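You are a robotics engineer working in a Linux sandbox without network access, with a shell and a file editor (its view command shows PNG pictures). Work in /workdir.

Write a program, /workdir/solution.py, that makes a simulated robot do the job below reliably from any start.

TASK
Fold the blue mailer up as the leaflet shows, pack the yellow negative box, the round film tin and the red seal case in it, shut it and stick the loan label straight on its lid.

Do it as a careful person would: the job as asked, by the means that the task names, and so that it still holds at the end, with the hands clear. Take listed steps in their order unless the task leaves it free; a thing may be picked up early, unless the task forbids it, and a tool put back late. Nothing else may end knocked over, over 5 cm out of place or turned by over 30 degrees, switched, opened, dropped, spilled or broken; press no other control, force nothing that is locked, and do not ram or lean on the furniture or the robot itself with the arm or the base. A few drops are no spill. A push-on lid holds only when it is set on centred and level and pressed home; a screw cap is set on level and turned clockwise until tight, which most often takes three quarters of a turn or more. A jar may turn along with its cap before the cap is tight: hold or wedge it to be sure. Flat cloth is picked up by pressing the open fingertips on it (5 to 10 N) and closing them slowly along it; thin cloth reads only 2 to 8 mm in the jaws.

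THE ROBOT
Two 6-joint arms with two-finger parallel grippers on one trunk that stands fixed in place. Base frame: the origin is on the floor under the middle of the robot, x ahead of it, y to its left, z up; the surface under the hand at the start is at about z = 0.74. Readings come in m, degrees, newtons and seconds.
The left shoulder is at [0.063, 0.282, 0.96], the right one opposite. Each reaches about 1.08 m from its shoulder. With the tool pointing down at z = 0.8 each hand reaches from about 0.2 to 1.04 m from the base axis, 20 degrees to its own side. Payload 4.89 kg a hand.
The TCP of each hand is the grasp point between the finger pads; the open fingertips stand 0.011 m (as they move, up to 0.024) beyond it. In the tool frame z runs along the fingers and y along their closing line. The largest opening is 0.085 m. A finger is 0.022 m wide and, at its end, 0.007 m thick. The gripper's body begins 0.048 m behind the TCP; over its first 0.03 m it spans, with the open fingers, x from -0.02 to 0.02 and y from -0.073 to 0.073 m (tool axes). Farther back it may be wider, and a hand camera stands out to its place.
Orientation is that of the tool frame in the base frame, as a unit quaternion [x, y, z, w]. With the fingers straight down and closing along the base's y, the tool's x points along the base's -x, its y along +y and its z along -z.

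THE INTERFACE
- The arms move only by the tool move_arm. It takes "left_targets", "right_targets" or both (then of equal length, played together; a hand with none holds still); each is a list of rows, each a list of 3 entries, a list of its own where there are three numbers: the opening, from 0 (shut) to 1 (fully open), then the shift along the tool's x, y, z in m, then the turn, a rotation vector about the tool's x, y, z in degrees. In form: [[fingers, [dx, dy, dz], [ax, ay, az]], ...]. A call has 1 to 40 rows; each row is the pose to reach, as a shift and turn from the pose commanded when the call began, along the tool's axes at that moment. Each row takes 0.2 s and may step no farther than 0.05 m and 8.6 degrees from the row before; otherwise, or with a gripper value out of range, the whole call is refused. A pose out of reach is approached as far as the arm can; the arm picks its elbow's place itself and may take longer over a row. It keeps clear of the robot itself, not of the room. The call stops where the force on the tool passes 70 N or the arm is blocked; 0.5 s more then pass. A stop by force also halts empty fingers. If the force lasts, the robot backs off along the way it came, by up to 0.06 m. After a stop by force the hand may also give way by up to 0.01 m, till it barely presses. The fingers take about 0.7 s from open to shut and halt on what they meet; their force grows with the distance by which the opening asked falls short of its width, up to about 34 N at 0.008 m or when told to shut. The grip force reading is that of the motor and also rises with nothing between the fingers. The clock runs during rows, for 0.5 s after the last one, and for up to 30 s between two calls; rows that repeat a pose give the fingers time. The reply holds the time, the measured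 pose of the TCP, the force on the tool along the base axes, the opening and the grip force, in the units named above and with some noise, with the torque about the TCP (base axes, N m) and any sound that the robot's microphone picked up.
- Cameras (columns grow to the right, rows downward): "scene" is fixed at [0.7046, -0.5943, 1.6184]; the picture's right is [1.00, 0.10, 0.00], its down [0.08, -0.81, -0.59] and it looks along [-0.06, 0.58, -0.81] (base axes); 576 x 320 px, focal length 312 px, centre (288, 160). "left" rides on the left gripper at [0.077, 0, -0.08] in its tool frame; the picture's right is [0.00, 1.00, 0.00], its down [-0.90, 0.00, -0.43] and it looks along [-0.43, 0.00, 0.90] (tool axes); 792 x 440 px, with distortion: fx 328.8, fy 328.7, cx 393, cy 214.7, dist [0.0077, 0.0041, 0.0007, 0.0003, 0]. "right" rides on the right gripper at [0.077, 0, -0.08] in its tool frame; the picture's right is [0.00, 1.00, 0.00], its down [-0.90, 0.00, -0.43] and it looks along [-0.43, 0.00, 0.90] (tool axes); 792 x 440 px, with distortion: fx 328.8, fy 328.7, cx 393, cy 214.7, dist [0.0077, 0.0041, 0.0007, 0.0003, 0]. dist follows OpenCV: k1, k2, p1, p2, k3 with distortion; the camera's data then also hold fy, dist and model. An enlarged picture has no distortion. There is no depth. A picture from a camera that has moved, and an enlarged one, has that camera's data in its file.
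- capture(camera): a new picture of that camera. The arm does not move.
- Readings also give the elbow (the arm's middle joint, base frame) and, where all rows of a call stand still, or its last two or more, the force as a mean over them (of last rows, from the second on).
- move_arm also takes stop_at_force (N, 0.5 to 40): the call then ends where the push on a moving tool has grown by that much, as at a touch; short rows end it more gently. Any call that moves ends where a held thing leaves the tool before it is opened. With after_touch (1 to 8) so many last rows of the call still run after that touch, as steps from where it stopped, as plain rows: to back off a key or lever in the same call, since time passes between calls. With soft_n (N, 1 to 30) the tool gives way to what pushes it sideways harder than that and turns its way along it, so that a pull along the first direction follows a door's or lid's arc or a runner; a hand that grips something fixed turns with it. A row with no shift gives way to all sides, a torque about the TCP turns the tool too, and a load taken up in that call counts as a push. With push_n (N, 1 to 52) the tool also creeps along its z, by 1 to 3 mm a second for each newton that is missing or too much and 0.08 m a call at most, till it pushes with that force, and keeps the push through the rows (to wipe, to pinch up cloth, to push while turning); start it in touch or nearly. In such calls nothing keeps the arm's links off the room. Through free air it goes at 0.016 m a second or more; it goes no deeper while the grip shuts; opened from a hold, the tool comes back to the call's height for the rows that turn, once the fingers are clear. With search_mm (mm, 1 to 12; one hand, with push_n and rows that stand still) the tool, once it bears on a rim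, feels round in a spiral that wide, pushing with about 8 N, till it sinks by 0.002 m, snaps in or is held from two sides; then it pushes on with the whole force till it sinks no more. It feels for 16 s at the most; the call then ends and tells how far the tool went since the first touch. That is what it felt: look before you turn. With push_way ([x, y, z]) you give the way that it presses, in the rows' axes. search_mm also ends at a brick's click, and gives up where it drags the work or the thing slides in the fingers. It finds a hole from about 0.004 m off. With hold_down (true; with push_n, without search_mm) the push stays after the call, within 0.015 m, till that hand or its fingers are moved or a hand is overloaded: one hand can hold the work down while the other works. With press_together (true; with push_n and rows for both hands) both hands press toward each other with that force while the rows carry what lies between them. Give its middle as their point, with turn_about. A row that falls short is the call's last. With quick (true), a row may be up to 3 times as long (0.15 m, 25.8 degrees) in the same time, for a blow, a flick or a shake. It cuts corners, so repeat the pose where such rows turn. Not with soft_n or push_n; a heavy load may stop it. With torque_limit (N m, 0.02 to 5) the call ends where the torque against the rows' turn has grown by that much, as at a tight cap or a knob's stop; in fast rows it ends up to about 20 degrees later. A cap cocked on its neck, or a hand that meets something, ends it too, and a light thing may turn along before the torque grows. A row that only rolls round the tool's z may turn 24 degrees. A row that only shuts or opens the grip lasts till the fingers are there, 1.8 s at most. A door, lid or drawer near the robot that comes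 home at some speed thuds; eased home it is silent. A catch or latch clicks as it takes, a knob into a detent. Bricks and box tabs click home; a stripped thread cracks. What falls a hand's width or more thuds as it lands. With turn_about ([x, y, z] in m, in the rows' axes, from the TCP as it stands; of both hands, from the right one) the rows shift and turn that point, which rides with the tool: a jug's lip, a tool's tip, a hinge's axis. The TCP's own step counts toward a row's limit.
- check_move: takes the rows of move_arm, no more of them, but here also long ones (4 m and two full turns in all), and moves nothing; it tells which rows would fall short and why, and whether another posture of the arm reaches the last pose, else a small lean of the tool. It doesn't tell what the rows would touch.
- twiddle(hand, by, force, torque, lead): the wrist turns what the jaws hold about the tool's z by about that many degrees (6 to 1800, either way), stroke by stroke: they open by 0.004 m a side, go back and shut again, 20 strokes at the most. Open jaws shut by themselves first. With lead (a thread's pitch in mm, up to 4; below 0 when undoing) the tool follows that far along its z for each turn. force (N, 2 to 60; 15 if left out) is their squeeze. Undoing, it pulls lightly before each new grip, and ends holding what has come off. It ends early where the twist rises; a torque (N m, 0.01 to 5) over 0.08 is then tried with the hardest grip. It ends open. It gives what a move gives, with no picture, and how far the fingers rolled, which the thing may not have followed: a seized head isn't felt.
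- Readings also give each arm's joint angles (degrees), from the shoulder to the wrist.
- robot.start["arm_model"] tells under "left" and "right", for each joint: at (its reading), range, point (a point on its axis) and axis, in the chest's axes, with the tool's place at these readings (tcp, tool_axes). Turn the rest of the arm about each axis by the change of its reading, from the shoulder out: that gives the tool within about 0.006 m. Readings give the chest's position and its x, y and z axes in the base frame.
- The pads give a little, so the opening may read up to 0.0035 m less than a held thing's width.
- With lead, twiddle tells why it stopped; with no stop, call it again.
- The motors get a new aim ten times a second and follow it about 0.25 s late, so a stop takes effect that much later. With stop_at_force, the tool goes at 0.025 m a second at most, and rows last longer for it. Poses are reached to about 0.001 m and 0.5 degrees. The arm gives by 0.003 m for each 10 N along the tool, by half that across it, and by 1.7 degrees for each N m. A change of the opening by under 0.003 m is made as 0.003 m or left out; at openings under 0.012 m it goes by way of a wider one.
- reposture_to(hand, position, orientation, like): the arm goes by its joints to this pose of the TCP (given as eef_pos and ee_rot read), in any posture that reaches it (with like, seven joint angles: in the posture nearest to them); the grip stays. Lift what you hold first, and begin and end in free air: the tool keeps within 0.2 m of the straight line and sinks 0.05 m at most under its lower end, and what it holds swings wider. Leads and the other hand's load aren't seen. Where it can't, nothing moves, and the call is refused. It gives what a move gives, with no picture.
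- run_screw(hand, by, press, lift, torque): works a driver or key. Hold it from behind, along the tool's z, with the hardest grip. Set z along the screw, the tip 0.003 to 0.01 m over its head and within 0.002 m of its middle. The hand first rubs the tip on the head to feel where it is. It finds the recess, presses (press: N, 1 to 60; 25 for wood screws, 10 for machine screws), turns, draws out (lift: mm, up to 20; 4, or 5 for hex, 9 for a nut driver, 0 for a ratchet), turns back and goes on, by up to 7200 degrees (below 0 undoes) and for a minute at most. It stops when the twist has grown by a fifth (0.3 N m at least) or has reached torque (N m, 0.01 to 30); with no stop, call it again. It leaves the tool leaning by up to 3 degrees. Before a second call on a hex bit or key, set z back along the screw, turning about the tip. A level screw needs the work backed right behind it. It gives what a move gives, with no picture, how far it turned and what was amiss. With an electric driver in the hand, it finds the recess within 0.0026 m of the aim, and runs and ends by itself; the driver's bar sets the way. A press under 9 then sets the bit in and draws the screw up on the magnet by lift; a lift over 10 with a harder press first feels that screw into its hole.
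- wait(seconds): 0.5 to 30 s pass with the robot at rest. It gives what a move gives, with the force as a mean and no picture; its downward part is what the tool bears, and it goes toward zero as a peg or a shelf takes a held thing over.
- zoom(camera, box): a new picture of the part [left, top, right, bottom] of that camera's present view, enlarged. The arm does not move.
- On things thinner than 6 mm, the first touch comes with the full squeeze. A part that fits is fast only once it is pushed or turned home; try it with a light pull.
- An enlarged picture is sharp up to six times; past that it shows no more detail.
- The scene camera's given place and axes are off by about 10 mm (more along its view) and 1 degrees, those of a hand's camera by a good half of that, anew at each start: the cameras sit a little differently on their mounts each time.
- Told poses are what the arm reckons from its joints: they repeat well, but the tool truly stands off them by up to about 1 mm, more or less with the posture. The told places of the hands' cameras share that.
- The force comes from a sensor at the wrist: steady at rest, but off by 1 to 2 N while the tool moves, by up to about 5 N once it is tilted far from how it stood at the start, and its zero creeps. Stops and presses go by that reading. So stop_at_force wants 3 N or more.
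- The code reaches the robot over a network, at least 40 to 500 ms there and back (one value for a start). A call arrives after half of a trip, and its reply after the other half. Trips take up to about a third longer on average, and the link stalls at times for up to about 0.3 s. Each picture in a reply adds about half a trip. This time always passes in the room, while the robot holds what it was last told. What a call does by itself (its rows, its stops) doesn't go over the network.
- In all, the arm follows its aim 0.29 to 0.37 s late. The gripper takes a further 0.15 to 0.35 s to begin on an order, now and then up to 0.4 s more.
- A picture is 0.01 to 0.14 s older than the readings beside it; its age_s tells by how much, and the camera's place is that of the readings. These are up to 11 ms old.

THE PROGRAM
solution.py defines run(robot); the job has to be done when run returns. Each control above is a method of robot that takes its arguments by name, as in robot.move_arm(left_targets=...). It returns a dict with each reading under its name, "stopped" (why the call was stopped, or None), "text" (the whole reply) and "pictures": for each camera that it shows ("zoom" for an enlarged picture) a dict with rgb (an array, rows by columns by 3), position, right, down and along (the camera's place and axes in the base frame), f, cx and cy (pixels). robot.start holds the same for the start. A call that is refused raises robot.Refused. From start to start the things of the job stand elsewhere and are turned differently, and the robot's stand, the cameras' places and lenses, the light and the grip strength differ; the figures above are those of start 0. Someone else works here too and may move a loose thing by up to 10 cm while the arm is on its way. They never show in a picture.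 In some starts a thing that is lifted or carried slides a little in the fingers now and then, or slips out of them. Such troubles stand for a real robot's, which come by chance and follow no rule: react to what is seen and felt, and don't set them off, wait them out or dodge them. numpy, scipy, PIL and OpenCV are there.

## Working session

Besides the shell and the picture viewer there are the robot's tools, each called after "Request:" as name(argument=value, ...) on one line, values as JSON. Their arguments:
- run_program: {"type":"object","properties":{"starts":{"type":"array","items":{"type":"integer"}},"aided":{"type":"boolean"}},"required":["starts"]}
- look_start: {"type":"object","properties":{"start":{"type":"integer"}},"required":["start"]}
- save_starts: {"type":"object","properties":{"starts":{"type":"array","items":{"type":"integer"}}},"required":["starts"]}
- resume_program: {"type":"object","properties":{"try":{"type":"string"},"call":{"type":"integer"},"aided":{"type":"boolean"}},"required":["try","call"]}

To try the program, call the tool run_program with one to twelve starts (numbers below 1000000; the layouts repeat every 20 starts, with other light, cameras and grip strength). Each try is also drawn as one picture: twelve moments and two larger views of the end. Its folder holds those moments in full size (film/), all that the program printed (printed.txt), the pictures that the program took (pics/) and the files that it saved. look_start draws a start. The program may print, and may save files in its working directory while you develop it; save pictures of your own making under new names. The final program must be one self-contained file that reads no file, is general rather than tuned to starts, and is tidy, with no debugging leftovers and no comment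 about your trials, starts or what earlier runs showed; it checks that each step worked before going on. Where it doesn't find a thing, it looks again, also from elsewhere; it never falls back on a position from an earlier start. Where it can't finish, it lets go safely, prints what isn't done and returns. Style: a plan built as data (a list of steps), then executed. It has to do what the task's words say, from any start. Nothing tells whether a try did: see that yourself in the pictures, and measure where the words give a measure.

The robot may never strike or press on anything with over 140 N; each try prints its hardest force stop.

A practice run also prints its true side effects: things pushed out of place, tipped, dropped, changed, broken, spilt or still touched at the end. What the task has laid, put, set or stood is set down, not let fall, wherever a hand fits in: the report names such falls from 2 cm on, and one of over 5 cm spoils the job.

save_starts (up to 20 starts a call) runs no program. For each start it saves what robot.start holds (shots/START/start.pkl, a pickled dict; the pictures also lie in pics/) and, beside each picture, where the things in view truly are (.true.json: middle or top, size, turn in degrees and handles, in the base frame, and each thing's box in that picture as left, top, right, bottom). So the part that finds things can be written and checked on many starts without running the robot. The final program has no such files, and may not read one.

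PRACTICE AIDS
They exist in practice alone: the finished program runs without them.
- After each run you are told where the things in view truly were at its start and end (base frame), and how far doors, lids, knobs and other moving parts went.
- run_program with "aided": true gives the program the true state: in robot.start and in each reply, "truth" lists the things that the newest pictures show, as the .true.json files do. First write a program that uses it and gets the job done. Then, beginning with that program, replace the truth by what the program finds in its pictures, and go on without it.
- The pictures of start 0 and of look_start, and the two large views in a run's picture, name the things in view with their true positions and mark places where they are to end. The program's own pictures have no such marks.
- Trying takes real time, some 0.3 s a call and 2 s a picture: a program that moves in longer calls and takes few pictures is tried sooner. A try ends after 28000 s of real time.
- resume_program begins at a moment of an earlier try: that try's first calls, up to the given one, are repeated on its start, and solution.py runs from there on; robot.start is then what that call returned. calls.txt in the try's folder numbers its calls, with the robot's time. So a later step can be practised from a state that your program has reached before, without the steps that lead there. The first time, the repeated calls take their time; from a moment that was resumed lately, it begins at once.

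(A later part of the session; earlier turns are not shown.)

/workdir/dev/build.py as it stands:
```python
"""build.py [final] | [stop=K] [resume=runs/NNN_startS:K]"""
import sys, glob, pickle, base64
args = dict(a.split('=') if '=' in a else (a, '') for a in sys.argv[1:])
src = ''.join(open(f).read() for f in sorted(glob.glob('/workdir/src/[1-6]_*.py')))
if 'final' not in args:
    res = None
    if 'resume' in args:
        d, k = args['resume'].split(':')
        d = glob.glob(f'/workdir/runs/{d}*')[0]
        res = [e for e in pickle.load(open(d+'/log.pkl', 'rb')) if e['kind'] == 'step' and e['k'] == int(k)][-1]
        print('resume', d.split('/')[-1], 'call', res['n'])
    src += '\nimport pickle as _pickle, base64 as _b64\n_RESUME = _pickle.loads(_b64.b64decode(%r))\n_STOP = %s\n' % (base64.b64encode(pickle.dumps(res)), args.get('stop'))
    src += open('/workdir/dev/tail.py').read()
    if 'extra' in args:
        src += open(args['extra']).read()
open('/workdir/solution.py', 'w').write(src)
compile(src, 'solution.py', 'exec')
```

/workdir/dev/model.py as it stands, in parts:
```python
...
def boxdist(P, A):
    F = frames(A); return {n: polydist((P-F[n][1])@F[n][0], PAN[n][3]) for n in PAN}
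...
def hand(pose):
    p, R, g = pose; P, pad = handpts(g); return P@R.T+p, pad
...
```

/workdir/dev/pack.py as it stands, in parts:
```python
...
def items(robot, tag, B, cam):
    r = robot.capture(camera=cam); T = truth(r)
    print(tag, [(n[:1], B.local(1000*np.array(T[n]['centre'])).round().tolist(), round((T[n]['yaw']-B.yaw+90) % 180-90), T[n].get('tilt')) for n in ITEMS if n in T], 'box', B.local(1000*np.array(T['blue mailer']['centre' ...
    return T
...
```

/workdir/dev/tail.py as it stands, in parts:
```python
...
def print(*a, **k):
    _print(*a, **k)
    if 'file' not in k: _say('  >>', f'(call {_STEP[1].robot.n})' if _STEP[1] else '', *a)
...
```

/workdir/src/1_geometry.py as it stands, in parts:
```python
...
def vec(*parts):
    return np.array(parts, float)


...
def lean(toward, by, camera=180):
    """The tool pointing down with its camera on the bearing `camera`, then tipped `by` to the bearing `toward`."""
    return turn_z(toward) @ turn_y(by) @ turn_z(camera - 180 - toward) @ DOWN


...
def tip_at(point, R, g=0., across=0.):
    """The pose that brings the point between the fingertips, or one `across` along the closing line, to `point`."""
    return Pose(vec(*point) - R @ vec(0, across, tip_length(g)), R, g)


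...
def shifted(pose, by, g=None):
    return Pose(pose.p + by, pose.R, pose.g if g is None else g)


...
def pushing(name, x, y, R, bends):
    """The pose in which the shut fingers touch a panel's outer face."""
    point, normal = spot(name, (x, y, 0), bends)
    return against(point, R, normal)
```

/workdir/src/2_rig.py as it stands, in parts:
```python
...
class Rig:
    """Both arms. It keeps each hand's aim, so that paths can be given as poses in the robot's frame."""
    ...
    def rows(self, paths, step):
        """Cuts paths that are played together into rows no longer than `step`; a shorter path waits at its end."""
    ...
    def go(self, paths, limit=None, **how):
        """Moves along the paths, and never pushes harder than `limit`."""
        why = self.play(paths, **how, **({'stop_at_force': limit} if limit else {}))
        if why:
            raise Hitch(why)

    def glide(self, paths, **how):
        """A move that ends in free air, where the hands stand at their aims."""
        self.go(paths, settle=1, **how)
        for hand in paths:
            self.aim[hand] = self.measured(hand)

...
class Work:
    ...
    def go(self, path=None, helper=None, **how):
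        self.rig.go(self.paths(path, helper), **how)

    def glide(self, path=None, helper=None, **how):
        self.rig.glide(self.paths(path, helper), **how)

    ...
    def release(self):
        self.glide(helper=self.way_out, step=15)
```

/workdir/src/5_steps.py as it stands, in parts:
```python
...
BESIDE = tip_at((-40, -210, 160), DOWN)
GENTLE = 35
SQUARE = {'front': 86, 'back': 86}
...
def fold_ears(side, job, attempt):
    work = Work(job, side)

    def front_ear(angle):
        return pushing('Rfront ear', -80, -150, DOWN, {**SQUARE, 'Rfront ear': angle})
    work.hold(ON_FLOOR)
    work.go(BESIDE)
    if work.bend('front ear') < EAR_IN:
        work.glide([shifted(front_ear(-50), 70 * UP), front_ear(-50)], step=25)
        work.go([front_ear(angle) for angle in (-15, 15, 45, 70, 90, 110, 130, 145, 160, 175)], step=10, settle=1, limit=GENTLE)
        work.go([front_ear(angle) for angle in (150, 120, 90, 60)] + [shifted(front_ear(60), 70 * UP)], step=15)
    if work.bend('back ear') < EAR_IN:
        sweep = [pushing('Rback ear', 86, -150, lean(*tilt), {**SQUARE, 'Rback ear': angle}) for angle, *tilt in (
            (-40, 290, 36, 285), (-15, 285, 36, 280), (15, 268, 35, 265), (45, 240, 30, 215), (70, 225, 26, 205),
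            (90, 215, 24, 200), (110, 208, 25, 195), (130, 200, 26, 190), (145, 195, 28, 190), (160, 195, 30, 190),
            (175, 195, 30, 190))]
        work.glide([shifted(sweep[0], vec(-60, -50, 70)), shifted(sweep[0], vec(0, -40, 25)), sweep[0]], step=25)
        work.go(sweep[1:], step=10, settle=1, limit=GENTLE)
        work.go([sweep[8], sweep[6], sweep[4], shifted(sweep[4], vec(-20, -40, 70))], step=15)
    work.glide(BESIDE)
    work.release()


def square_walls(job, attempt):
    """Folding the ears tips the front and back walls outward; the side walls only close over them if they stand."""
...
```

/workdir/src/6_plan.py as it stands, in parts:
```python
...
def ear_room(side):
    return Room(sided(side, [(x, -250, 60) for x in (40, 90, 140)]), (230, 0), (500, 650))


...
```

```bash
cd /workdir; cat > /tmp/s.py <<'E'
import sys; sys.argv=['x']; exec(open('/workdir/dev/swept.py').read().split("if __name__")[0])
def ev(stages, app):
  sweep=[pushing('Rback ear',86,-150,lean(*t),{**SQUARE,'Rback ear':a}) for a,*t in stages]
  path=[shifted(sweep[0],vec(*o)) for o in app]+sweep; angs=[-25]*len(app)+[s[0] for s in stages]
  allP=[]
  for i in range(len(path)-1):
    rig=Rig.__new__(Rig); rig.aim={'right':path[i]}; rows=rig.rows({'right':[path[i+1]]},10)['right']; out=[]
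    for back,lid in ((70,-15),(80,-10)):
      best=(99,''); bp=(99,'')
      for j,p in enumerate(rows):
        ang=angs[i]+(angs[i+1]-angs[i])*(j+1)/len(rows)
        A={'back':back,'lid':lid,'flap':25,'Rbear':max(ang,-25),'Lbear':-25,'front':80,'Rfear':90}
        P,pad=M.hand(p); P,pad=P[::2],pad[::2]; allP.append(P[P[:,2]<84])
        m=(P[:,1]>-200); D=M.boxdist(P[m],A); pn=pad[m]
        best=min(best,*((v[~pn].min(initial=50),k) for k,v in D.items())); bp=min(bp,*((v[pn].min(initial=50),k) for k,v in D.items() if k!='Rbear' or angs[i+1]<-24))
      out.append('body %.0f %s pad %.0f %s'%(*best,*bp))
    print('  ',angs[i+1],' | '.join(out),'zmin %.0f'%P[~pad,2].min())
  Q=np.vstack(allP); print(' '.join(f'{x}:{Q[(Q[:,0]>=x)&(Q[:,0]<x+30)][:,1].min(initial=0):.0f}' for x in range(-90,300,30)))
tail=[(70, 225, 26, 205),(90, 215, 24, 200), (110, 208, 25, 195)]
ev([(-42,320,38,180),(-15,315,38,180),(15,295,36,190),(45,255,30,200)]+tail,[(-30,-60,70),(5,-40,20)])
ev([(-42,322,36,180),(-15,315,36,180),(15,300,36,195),(45,260,28,215)]+tail,[(0,-60,80),(10,-35,30)])
ev([(-42,290,22,280),(-15,275,21,270),(15,265,21,260),(45,240,24,225)]+tail,[(-30,-60,70),(5,-35,15)])
E
time python3 /tmp/s.py
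```

```text
   -25 body 1 Rwing pad 13 Rbear | body 14 Rwing pad 12 Rbear zmin 59
   -42 body 3 Rwing pad -1 Rbear | body 4 Rwing pad 5 Rbear zmin 39
   -15 body -1 Rwing pad 22 Rwing | body 14 Rwing pad 28 Router zmin 40
   15 body -1 Rwing pad 20 Router | body -1 Rwing pad 20 Router zmin 43
   45 body 9 Rbear pad 20 Router | body 8 Rwing pad 20 Router zmin 50
   70 body 7 Rbear pad 20 Router | body 11 Rbear pad 20 Router zmin 54
   90 body 5 Rfear pad 12 Rfear | body 5 Rfear pad 12 Rfear zmin 56
   110 body 1 Rfear pad 3 Rfear | body 1 Rfear pad 3 Rfear zmin 55
-90:-224 -60:-241 -30:-184 0:-234 30:-246 60:-251 90:-247 120:-254 150:-257 180:-202 210:0 240:0 270:0
   -25 body -0 Rwing pad 20 Rwing | body 22 Rwing pad 20 Rbear zmin 71
   -42 body 1 Rwing pad 1 Rbear | body 2 Rwing pad 7 Rbear zmin 41
   -15 body -1 Rwing pad 21 Rwing | body 12 Rwing pad 28 Router zmin 42
   15 body -1 Rwing pad 20 Router | body -1 Rwing pad 20 Router zmin 43
   45 body 8 Rbear pad 20 Router | body 7 Rwing pad 20 Router zmin 52
   70 body 7 Rbear pad 21 Router | body 11 Rbear pad 21 Router zmin 54
   90 body 5 Rfear pad 12 Rfear | body 5 Rfear pad 12 Rfear zmin 56
   110 body 1 Rfear pad 3 Rfear | body 1 Rfear pad 3 Rfear zmin 55
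-90:-229 -60:-256 -30:-184 0:-222 30:-237 60:-249 90:-247 120:-238 150:-236 180:-197 210:0 240:0 270:0
   -25 body 14 Rwing pad 5 Rbear | body 6 Rwing pad 7 Rbear zmin 66
   -42 body -1 Rwing pad -1 Rbear | body -1 Rwing pad 6 Rbear zmin 51
   -15 body 0 Rwing pad 16 Rwing | body -1 Rwing pad 24 Rwing zmin 53
   15 body 8 Rwing pad 19 Router | body -1 Rwing pad 19 Router zmin 54
   45 body 10 Rbear pad 19 Router | body 9 Rbear pad 19 Router zmin 54
   70 body 7 Rbear pad 21 Router | body 9 Rbear pad 21 Router zmin 54
   90 body 5 Rfear pad 12 Rfear | body 5 Rfear pad 12 Rfear zmin 56
   110 body 1 Rfear pad 3 Rfear | body 1 Rfear pad 3 Rfear zmin 55
-90:-230 -60:-85 -30:-184 0:-212 30:-216 60:-211 90:-203 120:-195 150:-189 180:0 210:0 240:0 270:0
real	0m4.985s
user	0m4.972s
sys	0m0.165s
```

```bash
cd /workdir; cat > /tmp/s2.py <<'E'
exec(open('/tmp/s.py').read().split('tail=')[0])
res=[]
for toward in (200,215,230,245,260):
  for by in (20,28,36,44):
    for cam in (180,205,230,255):
      for x in (86,96):
       for ang in (-50,-65):
        p=pushing('Rback ear',x,-150,lean(toward,by,cam),{**SQUARE,'Rback ear':ang})
        P,pad=M.hand(p); P,pad=P[::2],pad[::2]; ext=-P[P[:,2]<84][:,1].min(); m=P[:,1]>-200; d=(99,'')
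        for back,lid in ((70,-15),(80,-10)):
          D=M.boxdist(P[m],{'back':back,'lid':lid,'flap':25,'Rbear':-25,'Lbear':-25,'front':80,'Rfear':90})
          d=min(d,*((v.min(),k) for k,v in D.items()))
        res.append((round(d[0]),d[1],round(ext),round(P[~pad,2].min()),toward,by,cam,x,ang))
for r in sorted(res)[::-1][:25]: print(r)
E
time python3 /tmp/s2.py
```

```text
(-1, 'lid', 198, 46, 230, 28, 180, 86, -65)
(-1, 'lid', 197, 56, 230, 28, 180, 96, -65)
(-1, 'lid', 195, 47, 200, 28, 180, 86, -50)
(-1, 'lid', 193, 47, 215, 28, 205, 86, -65)
(-1, 'lid', 183, 51, 215, 20, 180, 86, -65)
(-1, 'lid', 183, 51, 200, 20, 180, 86, -50)
(-1, 'lid', 182, 51, 230, 20, 205, 86, -65)
(-1, 'lid', 179, 56, 200, 28, 230, 96, -65)
(-1, 'lid', 174, 61, 260, 20, 230, 96, -65)
(-1, 'lid', 174, 61, 230, 20, 180, 96, -65)
(-1, 'lid', 172, 51, 200, 20, 180, 86, -65)
(-1, 'lid', 167, 52, 200, 20, 205, 86, -65)
(-1, 'lid', 166, 61, 215, 20, 205, 96, -65)
(-1, 'lid', 160, 61, 200, 20, 180, 96, -65)
(-1, 'lid', 157, 61, 215, 20, 230, 96, -65)
(-1, 'lid', 147, 51, 215, 20, 255, 86, -65)
(-1, 'back', 222, 47, 200, 28, 230, 86, -50)
(-1, 'back', 186, 53, 200, 36, 205, 96, -65)
(-1, 'back', 171, 51, 200, 20, 230, 86, -50)
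(-1, 'Rwing', 278, 43, 260, 36, 255, 86, -50)
(-1, 'Rwing', 275, 42, 245, 36, 255, 86, -50)
(-1, 'Rwing', 274, 43, 260, 44, 255, 96, -65)
(-1, 'Rwing', 270, 42, 260, 36, 230, 86, -50)
(-1, 'Rwing', 265, 45, 260, 44, 230, 96, -65)
(-1, 'Rwing', 263, 52, 260, 36, 230, 96, -50)
real	0m17.023s
user	0m16.946s
sys	0m0.192s
```

```bash
cd /workdir; cat > /tmp/s2.py <<'E'
exec(open('/tmp/s.py').read().split('tail=')[0])
res=[]
STATES=[{'back':back,'lid':lid,'flap':25,'Rbear':-25,'Lbear':-25,'front':80,'Rfear':90} for back,lid in ((70,-15),(80,-10))]
import itertools
for toward,by,cam,z,Y in itertools.product((215,235,255,275,295),(16,22,28,34),(180,210,240,270,300),(22,34),(-150,)):
        # whole straight run from behind the ear to X=55
        d=(99,''); ext=0; zmin=99
        for X in (116,96,76,56):
          P,pad=M.hand(tip_at((X,Y,z),lean(toward,by,cam))); P,pad=P[::2],pad[::2]; ext=max(ext,-P[P[:,2]<84][:,1].min()); m=P[:,1]>-175; zmin=P[~pad,2].min()
          for A in STATES:
            D=M.boxdist(P[m],A)
            d=min(d,*((v.min(),k) for k,v in D.items() if k!='Rbear' or X==116))
          if d[0]<0: break
        res.append((round(d[0]),d[1],round(ext),round(zmin),toward,by,cam,z))
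for r in sorted(res)[::-1][:40]: print(r)
E
time python3 /tmp/s2.py
```

```text
(5, 'Rwing', 295, 42, 295, 34, 270, 22)
(5, 'Rwing', 288, 54, 295, 34, 270, 34)
(5, 'Rbear', 300, 43, 275, 34, 270, 22)
(5, 'Rbear', 293, 55, 275, 34, 270, 34)
(4, 'Rwing', 293, 43, 295, 34, 300, 22)
(4, 'Rwing', 290, 41, 295, 34, 240, 22)
(4, 'Rbear', 299, 42, 275, 34, 240, 22)
(4, 'Rbear', 291, 55, 255, 34, 270, 34)
(3, 'Rwing', 283, 53, 295, 34, 240, 34)
(3, 'Rbear', 291, 54, 275, 34, 300, 34)
(3, 'Rbear', 284, 54, 235, 34, 270, 34)
(3, 'Rbear', 283, 46, 275, 28, 240, 22)
(2, 'Rwing', 280, 58, 255, 28, 270, 34)
(2, 'Rwing', 184, 58, 215, 28, 270, 34)
(2, 'Rbear', 301, 43, 255, 34, 270, 22)
(2, 'Rbear', 299, 42, 275, 34, 300, 22)
(2, 'Rbear', 288, 53, 255, 34, 300, 34)
(1, 'Rwing', 287, 47, 275, 28, 270, 22)
(1, 'Rwing', 281, 59, 275, 28, 270, 34)
(1, 'Rwing', 185, 61, 235, 22, 270, 34)
(1, 'Rbear', 300, 43, 255, 34, 240, 22)
(1, 'Rbear', 292, 54, 275, 34, 240, 34)
(1, 'Rbear', 284, 46, 255, 28, 240, 22)
(1, 'Rbear', 269, 53, 215, 34, 270, 34)
(1, 'Rbear', 260, 59, 235, 28, 240, 34)
(0, 'Rwing', 286, 46, 275, 28, 300, 22)
(0, 'Rwing', 285, 46, 255, 28, 270, 22)
(0, 'Rwing', 279, 58, 275, 28, 300, 34)
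(0, 'Rwing', 277, 58, 295, 28, 270, 34)
(0, 'Rwing', 268, 41, 275, 34, 210, 22)
(0, 'Rwing', 262, 53, 255, 34, 210, 34)
(0, 'Rwing', 221, 58, 275, 28, 240, 34)
(0, 'Rwing', 221, 49, 275, 22, 240, 22)
(0, 'Rwing', 207, 61, 275, 22, 300, 34)
(0, 'Rwing', 197, 65, 255, 16, 240, 34)
(0, 'Rwing', 195, 50, 255, 22, 270, 22)
(0, 'Rwing', 187, 62, 255, 22, 270, 34)
(0, 'Rwing', 187, 52, 295, 16, 270, 22)
(0, 'Rwing', 185, 52, 235, 16, 270, 22)
(0, 'Rwing', 181, 53, 215, 16, 270, 22)
real	0m11.346s
user	0m11.224s
sys	0m0.152s
```

```bash
cd /workdir; cat > /tmp/s3.py <<'E'
exec(open('/tmp/s.py').read().split('tail=')[0])
tail=[(70, 225, 26, 205),(90, 215, 24, 200)]
for t,b in ((280,45),(290,44),(280,42)):
  print(t,b)
  def ev2(path,angs):
    global pushing
    old=pushing; it=iter(path); pushing=lambda *a: next(it)
    ev([(a,0,0,0) for a in angs],[]); pushing=old
  R=lean(t,b,180)
  e=lambda a,R: pushing('Rback ear',86,-150,R,{**SQUARE,'Rback ear':a})
  ev2([tip_at((40,-215,100),R),tip_at((116,-185,40),R),tip_at((116,-150,26),R),e(0,R),e(25,R),e(50,lean(255,35,190)),e(70,lean(225,26,205)),e(90,lean(215,24,200))],[-25,-25,-25,0,25,50,70,90])
E
time python3 /tmp/s3.py
```

```text
280 45
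   -25 body 43 Rwing pad 26 Rbear | body 48 Rwing pad 27 Rbear zmin 49
   -25 body 10 Rwing pad 4 Rbear | body 20 Rwing pad 11 Rbear zmin 35
   0 body 9 Rwing pad 20 Router | body 11 Rwing pad 20 Router zmin 34
   25 body 13 Rbear pad 19 Router | body 11 Rwing pad 19 Router zmin 35
   50 body 12 Rbear pad 20 Router | body 14 Rbear pad 20 Router zmin 45
   70 body 7 Rbear pad 20 Router | body 11 Rbear pad 20 Router zmin 54
   90 body 5 Rfear pad 12 Rfear | body 5 Rfear pad 12 Rfear zmin 56
-90:-230 -60:-229 -30:-184 0:-247 30:-257 60:-301 90:-302 120:-294 150:-242 180:-246 210:0 240:0 270:0
290 44
   -25 body 40 Rwing pad 26 Rbear | body 47 Rwing pad 28 Rbear zmin 49
   -25 body 7 Rwing pad 5 Rbear | body 27 Rbear pad 12 Rbear zmin 35
   0 body 5 Rwing pad 22 Router | body 7 Rwing pad 22 Router zmin 34
   25 body 9 Rwing pad 18 Router | body 6 Rwing pad 18 Router zmin 36
   50 body 12 Rbear pad 20 Router | body 12 Rwing pad 20 Router zmin 45
   70 body 7 Rbear pad 20 Router | body 11 Rbear pad 20 Router zmin 54
   90 body 5 Rfear pad 12 Rfear | body 5 Rfear pad 12 Rfear zmin 56
-90:-230 -60:-229 -30:-184 0:-244 30:-254 60:-283 90:-299 120:-295 150:-283 180:-249 210:0 240:0 270:0
280 42
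   -25 body 40 Rwing pad 26 Rbear | body 44 Rwing pad 26 Rbear zmin 52
   -25 body 6 Rwing pad 4 Rbear | body 16 Rwing pad 11 Rbear zmin 38
   0 body 5 Rwing pad 21 Router | body 6 Rwing pad 21 Router zmin 37
   25 body 12 Rbear pad 20 Router | body 6 Rwing pad 20 Router zmin 38
   50 body 11 Rbear pad 20 Router | body 14 Rbear pad 20 Router zmin 45
   70 body 7 Rbear pad 20 Router | body 11 Rbear pad 20 Router zmin 54
   90 body 5 Rfear pad 12 Rfear | body 5 Rfear pad 12 Rfear zmin 56
-90:-230 -60:-229 -30:-184 0:-246 30:-255 60:-293 90:-298 120:-293 150:-234 180:0 210:0 240:0 270:0
real	0m3.722s
user	0m3.671s
sys	0m0.181s
```

```bash
cd /workdir; python3 - <<'E'
p='src/5_steps.py'; s=open(p).read()
old=s[s.index("        sweep = [pushing('Rback ear'"):s.index("    work.glide(BESIDE)\n    work.release()\n\n\ndef square")]
new='''        under_wing = lean(282, 44)
        sweep = [pushing('Rback ear', 86, -150, lean(*tilt), {**SQUARE, 'Rback ear': angle}) for angle, *tilt in (
            (0, 282, 44), (25, 282, 44), (50, 255, 35, 190), (70, 225, 26, 205), (90, 215, 24, 200), (110, 208, 25, 195),
            (130, 200, 26, 190), (145, 195, 28, 190), (160, 195, 30, 190), (175, 195, 30, 190))]
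        work.glide([tip_at(point, under_wing) for point in ((40, -200, 130), (120, -166, 110), (120, -163, 75))], step=25)
        work.go([tip_at((120, -150, 26), under_wing)] + sweep, step=10, settle=1, limit=GENTLE)
        work.go([sweep[7], sweep[5], sweep[3], shifted(sweep[3], vec(-20, -40, 70))], step=15)
'''
s=s.replace(old,new); open(p,'w').write(s)
p='src/6_plan.py'; s=open(p).read()
s=s.replace("[(x, -250, 60) for x in (40, 90, 140)]","[(x, -268, 45) for x in range(10, 180, 40)]")
open(p,'w').write(s)
E
python3 dev/build.py resume=043:3
```

```text
resume 043_start6 call 89
```

Request:
resume_program(try="043_start6", call=89, aided=true)

```text
start 6: the program ran to its end; ended at 549 s after 120 calls; force stops 0; side effects: none; picture: runs/044_start6/film.png
truly, at the start (base frame, m): blue mailer middle [0.654, -0.052, 0.741], turned -94.0 degrees; yellow negative box middle [0.72, 0.295, 0.753], turned -90.0 degrees; blue mailer inside top [0.658, -0.052, 0.743], turned -94.0 degrees; round film tin middle [0.639, 0.295, 0.753], turned -90.0 degrees; red seal case middle [0.558, 0.295, 0.753], turned -90.0 degrees; loan label middle [0.679, -0.428, 0.815], turned -93.0 degrees; blue mailer right outer wall middle [0.645, -0.191, 0.741], turned to 0.0 degrees (shut 90.0, open 0.0); blue mailer right wall top middle [0.642, -0.226, 0.741], turned to 0.0 degrees (shut 90.0, open 0.0); blue mailer right back ear middle [0.737, -0.19, 0.741], turned to 0.0 degrees (shut 90.0, open 0.0); blue mailer right inner wall middle [0.64, -0.26, 0.741], turned to 0.0 degrees (shut 90.0, open 0.0); blue mailer right front ear middle [0.554, -0.178, 0.741], turned to -0.0 degrees (shut 90.0, open 0.0); pine loan tray middle [0.64, 0.295,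 0.745], turned -90.0 degrees; blue mailer back wall middle [0.747, -0.058, 0.741], turned to 0.0 degrees (shut 90.0, open 0.0); blue mailer front wall middle [0.561, -0.046, 0.741], turned to 0.0 degrees (shut 90.0, open 0.0); blue mailer right lid wing middle [0.831, -0.184, 0.741], turned to 0.0 degrees (shut 90.0, open 0.0); blue mailer lid middle [0.838, -0.064, 0.741], turned to 0.0 degrees (shut 90.0, open 0.0)
truly, at the end (base frame, m): blue mailer middle [0.564, -0.072, 0.741], turned -105.0 degrees; yellow negative box middle [0.72, 0.295, 0.753], turned -90.0 degrees; blue mailer inside top [0.567, -0.073, 0.743], turned -105.0 degrees; round film tin middle [0.639, 0.295, 0.753], turned -90.0 degrees; red seal case middle [0.558, 0.295, 0.753], turned -90.0 degrees; loan label middle [0.679, -0.428, 0.815], turned -93.0 degrees; blue mailer tuck flap middle [0.651, -0.095, 0.948], turned to 25.6 degrees (shut 90.0, open 0.0); blue mailer right lid wing middle [0.616, -0.211, 0.863], turned to 0.0 degrees (shut 90.0, open 0.0); blue mailer left lid wing middle [0.677, 0.022, 0.863], turned to 0.0 degrees (shut 90.0, open 0.0); blue mailer lid middle [0.647, -0.094, 0.862], turned to 1.0 degrees (shut 90.0, open 0.0); blue mailer left front ear middle [0.551, 0.04, 0.776], turned to 87.8 degrees (shut 90.0, open 0.0); blue mailer right back ear middle [0.576, -0.186, 0.777], turned to 85.9 degrees (shut 90.0, open 0.0); blue mailer left back ear middle [0.631, 0.022, 0.777], turned to 82.5 degrees (shut 90.0, open 0.0); blue mailer right front ear middle [0.498, -0.164, 0.776], turned to 89.0 degrees (shut 90.0, open 0.0); blue mailer left wall top middle [0.608, 0.097, 0.742], turned to 0.0 degrees (shut 90.0, open 0.0); blue mailer right wall top middle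 [0.519, -0.241, 0.742], turned to 0.0 degrees (shut 90.0, open 0.0)
truly, parts that move: blue mailer right outer wall turns from 90 (shut) to 0 (open) degrees: 0 at the start, 0 to 0.1 on the way, 0 at the end; blue mailer right wall top turns from 90 (shut) to 0 (open) degrees: 0 at the start, 0 to 0 on the way, 0 at the end; blue mailer right back ear turns from 90 (shut) to 0 (open) degrees: 0 at the start, -50.6 to 166.1 on the way, 85.9 at the end; blue mailer right inner wall turns from 90 (shut) to 0 (open) degrees: 0 at the start, 0 to 0 on the way, -0 at the end; blue mailer right front ear turns from 90 (shut) to 0 (open) degrees: -0 at the start, -54.7 to 172 on the way, 89 at the end; blue mailer back wall turns from 90 (shut) to 0 (open) degrees: 0 at the start, 0 to 153.5 on the way, 78 at the end; blue mailer front wall turns from 90 (shut) to 0 (open) degrees: 0 at the start, 0 to 154.8 on the way, 79.1 at the end; blue mailer right lid wing turns from 90 (shut) to 0 (open) degrees: 0 at the start, 0 to 0 on the way, 0 at the end
Hitch in "stand the front and back walls upright": stopped in row 21 (right hand): the force on the tool changed by as much as was asked; the commanded pose now lies on the row's line, as far along as the tool got
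Hitch in "stand the front and back walls upright": stopped in row 22 (right hand): the force on the tool changed by as much as was asked; the commanded pose now lies on the row's line, as far along as the tool got
Not done: stand the front and back walls upright; roll the left wall in; roll the right wall in; pack the yellow negative box; slide the yellow negative box to its end; pack the round film tin; slide the round film tin to its end; pack the red seal case; fold the right wing in; fold the left wing in; fold the flap in; shut the lid; lay the label on the lid; press the label on
```

```bash
cd /workdir; d=$(ls -d runs/* | tail -1); echo $d; cut -c1-260 $d/log.txt | sed -n '4,$p'
```

```text
runs/044_start6
[2] call 93 t=218 fold the front wall up
[3] call 93 t=218 fold the right ears in
  track [103, 104] fit 0.95 0.9s x=585 y=-84 yaw=1
  track [120, 121] fit 0.93 4.0s x=585 y=-84 yaw=1 Rfront ear=90 Rback ear=87
[4] call 121 t=291 fold the left ears in
  track [137, 138] fit 0.91 3.6s x=586 y=-84 yaw=1 front=72 back=61 Lfront ear=89 Lback ear=83
[5] call 138 t=350 stand the front and back walls upright
  track [152, 153] fit 0.91 3.4s x=588 y=-84 yaw=1 front=80 back=78 lid=2 flap=34
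  track [167, 168] fit 0.94 3.0s x=589 y=-84 yaw=2 flap=31
  >> (call 178) Hitch in "stand the front and back walls upright": stopped in row 21 (right hand): the force on the tool changed by as much as was asked; the commanded pose now lies on the row's line, as far along as the tool got
  track [182, 183] fit 0.90 2.5s x=568 y=-78 yaw=-8 flap=27
  track [193, 194] fit 0.91 0.8s x=580 y=-80 yaw=-4 back=75
  >> (call 204) Hitch in "stand the front and back walls upright": stopped in row 22 (right hand): the force on the tool changed by as much as was asked; the commanded pose now lies on the row's line, as far along as the tool got
  track [208, 209] fit 0.89 4.3s x=563 y=-72 yaw=-15 back=78
  >> (call 209) Not done: stand the front and back walls upright; roll the left wall in; roll the right wall in; pack the yellow negative box; slide the yellow negative box to its end; pack the round film tin; slide the round film tin to its end; pack the red 
end call 209 t=548 cpu=35
```

```bash
cd /workdir; cat dev/walls.py | sed -n 1,200p | cut -c1-230
```

```text
def hold(rig, B, h, X, Y, R, N=30, g=0, above=45):
    rig.go(**{h: B([against((X, Y, above), R, g=g), against((X, Y, 9), R, g=g)])}, free=True)
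    rig.touch(h, -14*UP); rig.bear(h, N)
def release(rig, h, up=25):
    rig.by(h, (up+13)*UP, step=12, free=True)
def drag(robot, rig, B, to):
    spots = {'left': (vec(90, 135, 3), lean(90, 15)), 'right': (vec(90, -135, 3), lean(-90, 15))}
    rig.go(**{h: B([against(p+80*UP, R), against(p+7*UP, R)]) for h, (p, R) in spots.items()}, free=True)
    at = {}
    for h in HANDS:
        rig.touch(h, -14*UP); at[h] = B.local(rig.measured(h))
    rig.go(**{h: B(shifted(at[h], -3.5*UP)) for h in HANDS}, settle=1); print('drag F', rig.force('left'), rig.force('right'))
    way = [Frame(*(B.o+(to.o-B.o)*t)[:2], B.yaw+(to.yaw-B.yaw)*t) for t in np.linspace(0, 1, 9)[1:]]
    rig.go(**{h: [F(shifted(at[h], -3.5*UP)) for F in way] for h in HANDS}, step=10, settle=1); print('drag F', rig.force('left'), rig.force('right'))
    rig.go(**{h: to(shifted(at[h], 60*UP)) for h in HANDS}, free=True)

def pry(robot, rig, B, h, at_edge, out, path, gap=8):
    """at_edge: pose with the finger on the table against the free edge; out: its outward normal; path: offsets from there"""
    rig.go(**{h: B([shifted(at_edge, out*gap+40*UP), shifted(at_edge, out*gap+6*UP)])}, free=True)
    t = rig.touch(h, -11*UP); z = B.local(rig.measured(h)).p[2]
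    rig.by(h, 0.5*UP+(rig.measured(h).p-rig.cmd[h].p), settle=1); f0 = rig.force(h)
    t2 = rig.touch(h, B.R@-out*(gap+8), step=1)
    at = B.local(rig.measured(h)); print('pry', t, t2, 'z', round(z-at_edge.p[2], 1), 'edge err', at.p-at_edge.p, 'F', B.R.T@(rig.force(h)-f0))
    for part in path:
        rig.go(**{h: B([shifted(at, d) for d in part])}, step=3); print('   ', B.R.T@(rig.force(h)-f0), end='')
    print()
    return at
def back_wall(robot, rig, B):
    hold(rig, B, 'left', -40, 0, lean(170, 32, 90))
    print('hold', rig.force('left'))
    Y = -40; R = lean(0, 4, 270); out = vec(1, 0, 0); edge = vec(300, Y, 0); off = (0, 42.6*np.sign(R[0, 1]))
    def arc(pre=0, **A): return spot('flap', 300-pre, Y, **A)[0]-edge
    at = pry(robot, rig, B, 'right', tip_at(edge, R, 1, off), out, [[arc(7, flap=t) for t in ts] for ts in ((0,), (2, 4, 6), (9, 12, 15), (18, 21, 24, 27), (30, 33, 36, 39))])
    state(robot, 'pried')
    rig.go(right=B([shifted(at, arc(flap=39)+[14, 0, 0]), shifted(at, vec(8, 0, 25)), shifted(at, vec(8, 0, 0.5))]), free=True)
    state(robot, 'rest')
    rig.touch('right', B.R@-out*20, step=1.5); print('edge', B.local(rig.measured('right')).p-at.p)
    for ts in ((12, 18, 24), (30, 37, 45), (55, 65, 75), (82, 90)):
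        rig.go(right=B([shifted(at, arc(flap=t)-[3*(t < 70), 0, 10+max(0, t-45)*.4]) for t in ts]), step=6); print(ts, B.R.T@rig.force('right'), end='')
        state(robot, '')
    def holding(th, by, g=0, pull=0):
        P, _ = spot('lid', 244+pull, Y, 1.5, back=th); R = lean(180, by, 270)
        return tip_at(P-26*R[:, 2], R, g)
    rig.go(right=B([shifted(holding(0, 0, g), vec(1.5-42.5*g, 0, 0)) for g in (.8, .6, .4, .2)]+[holding(0, 0)]), step=5, settle=4)
    print('pinch', rig.width('right'), rig.last['right_grasp_force'], B.R.T@rig.force('right')); state(robot, ''); zoomat(robot, B.o+[100, 0, 50])
    for th in (10, 20, 35, 50, 65, 80, 95, 105, 115):
        rig.go(right=B(holding(th, max(0, th-60)*.55)), step=12); print(th, B.R.T@rig.force('right'), end=''); state(robot, '')
    zoomat(robot, B.o+[0, 0, 100])
    rig.go(right=B([holding(th, max(0, th-60)*.55) for th in (100, 85, 70, 55)]), step=20)
    rig.go(right=B(holding(55, 0, .7)), settle=3); rig.by('right', 50*UP, free=True)
    state(robot, 'rest')
    rig.go(right=B([tip_at((215, Y, 230), lean(0, 0, 225)), tip_at((225, Y, 220), DOWN), tip_at((215, Y, 150), DOWN)]))
    for th, r, by in ((60, 185, 5), (75, 175, 15), (90, 160, 25), (97, 120, 30), (102, 80, 30), (105, 52, 30), (115, 50, 30), (130, 48, 30), (140, 48, 25), (150, 50, 25), (160, 52, 25), (170, 52, 25)):
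        rig.go(right=B(push('back', 61.5+r, Y-15, lean(0, by), back=th)), step=10, settle=1)
        print(th, B.R.T@rig.force('right'), end=' '); state(robot, '')
        
    rig.go(right=B([push('back', 110, Y, lean(0, 30), back=th) for th in (140, 120, 100)]+[tip_at((130, -100, 80), lean(0, 15)), tip_at((150, -220, 120), DOWN)]), step=10)
    state(robot, 'back done')

MIR = np.diag([1., -1, 1])
def mirror(a, s):
    """poses are written for the right hand at work; s = 1 mirrors them for the left"""
    if isinstance(a, list): return [mirror(b, s) for b in a]
    if s < 0: return a
    return Pose(MIR@a.p, MIR@a.R@MIR, a.g) if isinstance(a, Pose) else MIR@a
def front_wall(robot, rig, B):
    hold(rig, B, 'left', 27, -10, lean(108, 30, 165), above=80)
    Y = -32; R = DOWN; out = vec(-1, 0, 0); edge = vec(-124.3, Y, 0)
    def arc(pre=0, **A): return spot('front', -124.3+pre, Y, **A)[0]-edge
    rig.go(right=B([tip_at((0, -220, 150), DOWN), tip_at((-140, -100, 100), DOWN)]))
    at = pry(robot, rig, B, 'right', against(edge, R, out), out, [[arc(7, front=t) for t in ts] for ts in ((0,), (2, 4, 6), (9, 12, 15), (18, 21, 24, 27), (30, 33, 36, 39))])
    state(robot, 'pried')
    rig.go(right=B([shifted(at, arc(front=39)+14*out), shifted(at, 8*out+25*UP), shifted(at, 8*out+.5*UP)]), free=True)
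    state(robot, 'rest')
    rig.touch('right', B.R@-out*20, step=1.5); print('edge', B.local(rig.measured('right')).p-at.p)
    for ts in ((12, 18, 24), (30, 37, 45), (55, 65)):
        rig.go(right=B([shifted(at, arc(front=t)-3*out-10*UP) for t in ts]), step=6); print(ts, B.R.T@rig.force('right'), end='')
        state(robot, '')
    for th, Y, by in ((80, -45, 10), (100, -60, 20), (120, -75, 25), (135, -75, 25), (148, -75, 25), (158, -75, 25), (168, -75, 25)):
        rig.go(right=B(push('front', -113, Y, lean(215, by, 200), front=th)), step=8, settle=1)
        print(th, B.R.T@rig.force('right'), end=' '); state(robot, '')
    zoomat(robot, B.o+[0, 0, 50])
    rig.go(right=B([push('front', -113, Y, lean(215, 25, 200), front=th) for th in (150, 130, 110, 90, 70)]+[tip_at((-110, -120, 100), DOWN)]), step=10)
    release(rig, 'left', 80)
    state(robot, 'front done')
def ears(robot, rig, B, s):
    h, o, n = ('right', 'left', 'R') if s < 0 else ('left', 'right', 'L')
    M = lambda a: B(mirror(a, s))
    p = mirror(against((-8, 55, 3), lean(90, 20, 90)), s)
    rig.go(**{o: B(shifted(p, 120*UP)), h: M(tip_at((-100, -170, 110), DOWN))})
    hold(rig, B, o, -8, -55*s, p.R, above=80)
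    W = dict(front=86, back=86)
    R = DOWN; P = lambda a: push('Rfear', -80, -104.7-45, R, Rfear=a, **W)
    rig.go(**{h: M([shifted(P(-45), 70*UP), P(-45)])}, free=True)
    for a in ((-15, 15, 45), (70, 90), (110, 130), (145,), (160,), (175,)):
        rig.go(**{h: M([P(x) for x in a])}, step=10); print(a, B.R.T@rig.force(h), end=' '); state(robot, '', h)
    rig.go(**{h: M([P(150), P(120), P(90), P(60), shifted(P(60), 70*UP)])}, step=15)
    state(robot, 'front ear')
    K = ((-40, 290, 36, 285), (-15, 285, 36, 280), (15, 268, 35, 265), (45, 240, 30, 215), (70, 225, 26, 205), (90, 215, 24, 200), (110, 208, 25, 195), (130, 200, 26, 190), (145, 195, 28, 190), (160, 195, 30, 190), (175, 195, 30, 
    K = [push('Rbear', 86, -104.7-45, lean(*k[1:]), Rbear=k[0], **W) for k in K]
    rig.go(**{h: M([shifted(K[0], (-60, -60, 60)), shifted(K[0], (0, -50, 20)), K[0]])}, free=True)
    for k in K[1:]:
        rig.go(**{h: M(k)}, step=10); print(B.R.T@rig.force(h), end=' '); state(robot, '', h)
    rig.go(**{h: M([K[8], K[6], K[4], shifted(K[4], (-20, -40, 70))])}, step=15)
    state(robot, 'back ear', h); state(robot, 'back ear'); zoomat(robot, B.o+[0, 0, 50])
def finger(pt, R, n, g, way):
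    """the finger that lies toward `way` touches pt"""
    side = np.sign(R[:, 1]@way); C = corners(g); C = C[np.sign(C[:, 1]+1e-6*side) == side]-[0, side*(42.5*g+2.25), 0]
    return tip_at(pt+n*(C@R.T@-n).max(), R, g, (0, side*(42.5*g+2.25)))
def side_wall(robot, rig, B, s):
    h = 'right' if s < 0 else 'left'; M = lambda a: mirror(a, s); out = vec(0, -1, 0); edge = vec(0, -240, 0)
    R = lean(270, 4, 180)
    def arc(t, f, pre=0): return spot('Rinner', 0, -240+pre, Router=t, Rtop=f/2, Rinner=f/2)[0]-edge
    e = tip_at(edge, R, 1, (0, -42.6))
    rig.go(**{h: B(M(shifted(e, (0, 0, 100))))})
    at = pry(robot, rig, B, h, M(e), M(out), [[M(arc(0, t, 7)) for t in ts] for ts in ((0,), (2, 4, 6), (9, 12, 15), (20, 25, 30), (35, 40, 45), (50, 55, 60, 65))])
    state(robot, 'pried', h); at = M(at)
    rig.go(**{h: B(M([shifted(at, arc(0, 65)+20*out), shifted(at, 70*UP)]))}, free=True)
    state(robot, 'rest', h)
    e = tip_at(edge+10*out, DOWN)
    rig.go(**{h: B(M([shifted(e, 3*out+70*UP), shifted(e, 3*out+6*UP)]))}, free=True)
    for ts in (((0, 22), (0, 30), (2, 42)), ((6, 52), (12, 55)), ((20, 55), (30, 55))):
        rig.go(**{h: B(M([shifted(e, arc(*t)-20*UP) for t in ts]))}, step=8); print(ts, B.R.T@rig.force(h), end='')
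        state(robot, '', h)
    def at(t, f, g, X, by):
        P, n = spot('Rinner', X, -220, Router=t, Rtop=f*.3, Rinner=f*.7); return finger(P, lean(180, by, 180), n, g, -out)
    R = lean(180, 35, 180); low = lambda g, z: tip_at((15, -111+42.5*max(g, .14), z), R, g)
    rig.go(**{h: B(M([at(*a) for a in ((45, 55, 0, 4, 8), (60, 55, 0, 9, 16), (75, 55, .35, 14, 26), (90, 55, .7, 15, 35), (90, 80, .7, 15, 35), (90, 100, .7, 15, 35), (90, 120, .7, 15, 35))]))}, step=8, settle=1)
    print(B.R.T@rig.force(h), end=''); B = true_frame(state(robot, 'rolled', h))
    o = 'left' if s < 0 else 'right'; release(rig, o, 90); rig.go(**{o: B(M(Pose(vec(-20, 70, 100), lean(90, 35, 100), 1.)))})
    for g, z in ((.55, 44), (.45, 36), (.35, 30), (.25, 26), (.16, 24), (.115, 20)):
        rig.go(**{h: B(M(low(g, z)))}, step=5, settle=2); print(g, round(rig.width(h), 1), rig.last[h+'_grasp_force'], B.R.T@rig.force(h))
    for z in (14, 9, 6, 3, 0, -3, -6):
        rig.go(**{h: B(M(low(g, z)))}, step=2, settle=1); print(z, round(rig.width(h), 1), B.R.T@rig.force(h), B.local(tip_of(rig.measured(h))), 'click' in rig.last['text'], end=''); state(robot, '', 'left' if s < 0 else 'right')
        if 'click' in rig.last['text']: break
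    rig.go(**{h: B(M(low(.115, 13)))}); rig.go(**{h: B(M(low(.115, 13)._replace(g=.3)))}, settle=3); rig.by(h, 100*UP, free=True)
    state(robot, 'done', h)
def upright(robot, rig, B, s):
    h = 'right' if s < 0 else 'left'; M = lambda a: B(mirror(a, s))
    P = lambda th: push('front', -115, -50, DOWN, front=th)
    rig.go(**{h: M([tip_at((-110, -150, 130), DOWN), shifted(P(60), 70*UP), P(60)])}, free=True)
    for th in (85, 90, 95, 99):
        rig.go(**{h: M(P(th))}, step=6, settle=1); print(th, B.R.T@rig.force(h), end=''); state(robot, '')
    rig.go(**{h: M([P(60), shifted(P(60), 70*UP)])}, step=15); state(robot, 'front up')
    Y = -55
    rig.go(**{h: M([tip_at((-60, -220, 130), DOWN), tip_at((200, -220, 200), DOWN), tip_at((230, Y, 220), DOWN), tip_at((215, Y, 150), DOWN)])}, free=True); state(robot, 'behind')
    for th, r, by in ((60, 175, 10), (72, 160, 20), (82, 140, 25), (88, 120, 25), (94, 110, 25), (99, 110, 25)):
        rig.go(**{h: M(push('back', 61.5+r, Y, lean(0, by), back=th))}, step=8, settle=1); print(th, B.R.T@rig.force(h), end=''); state(robot, '')
    rig.go(**{h: M([push('back', 171.5, Y, lean(0, 25), back=70), tip_at((170, -220, 150), DOWN), tip_at((0, -220, 130), DOWN)])}, step=25); state(robot, 'back up')
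```

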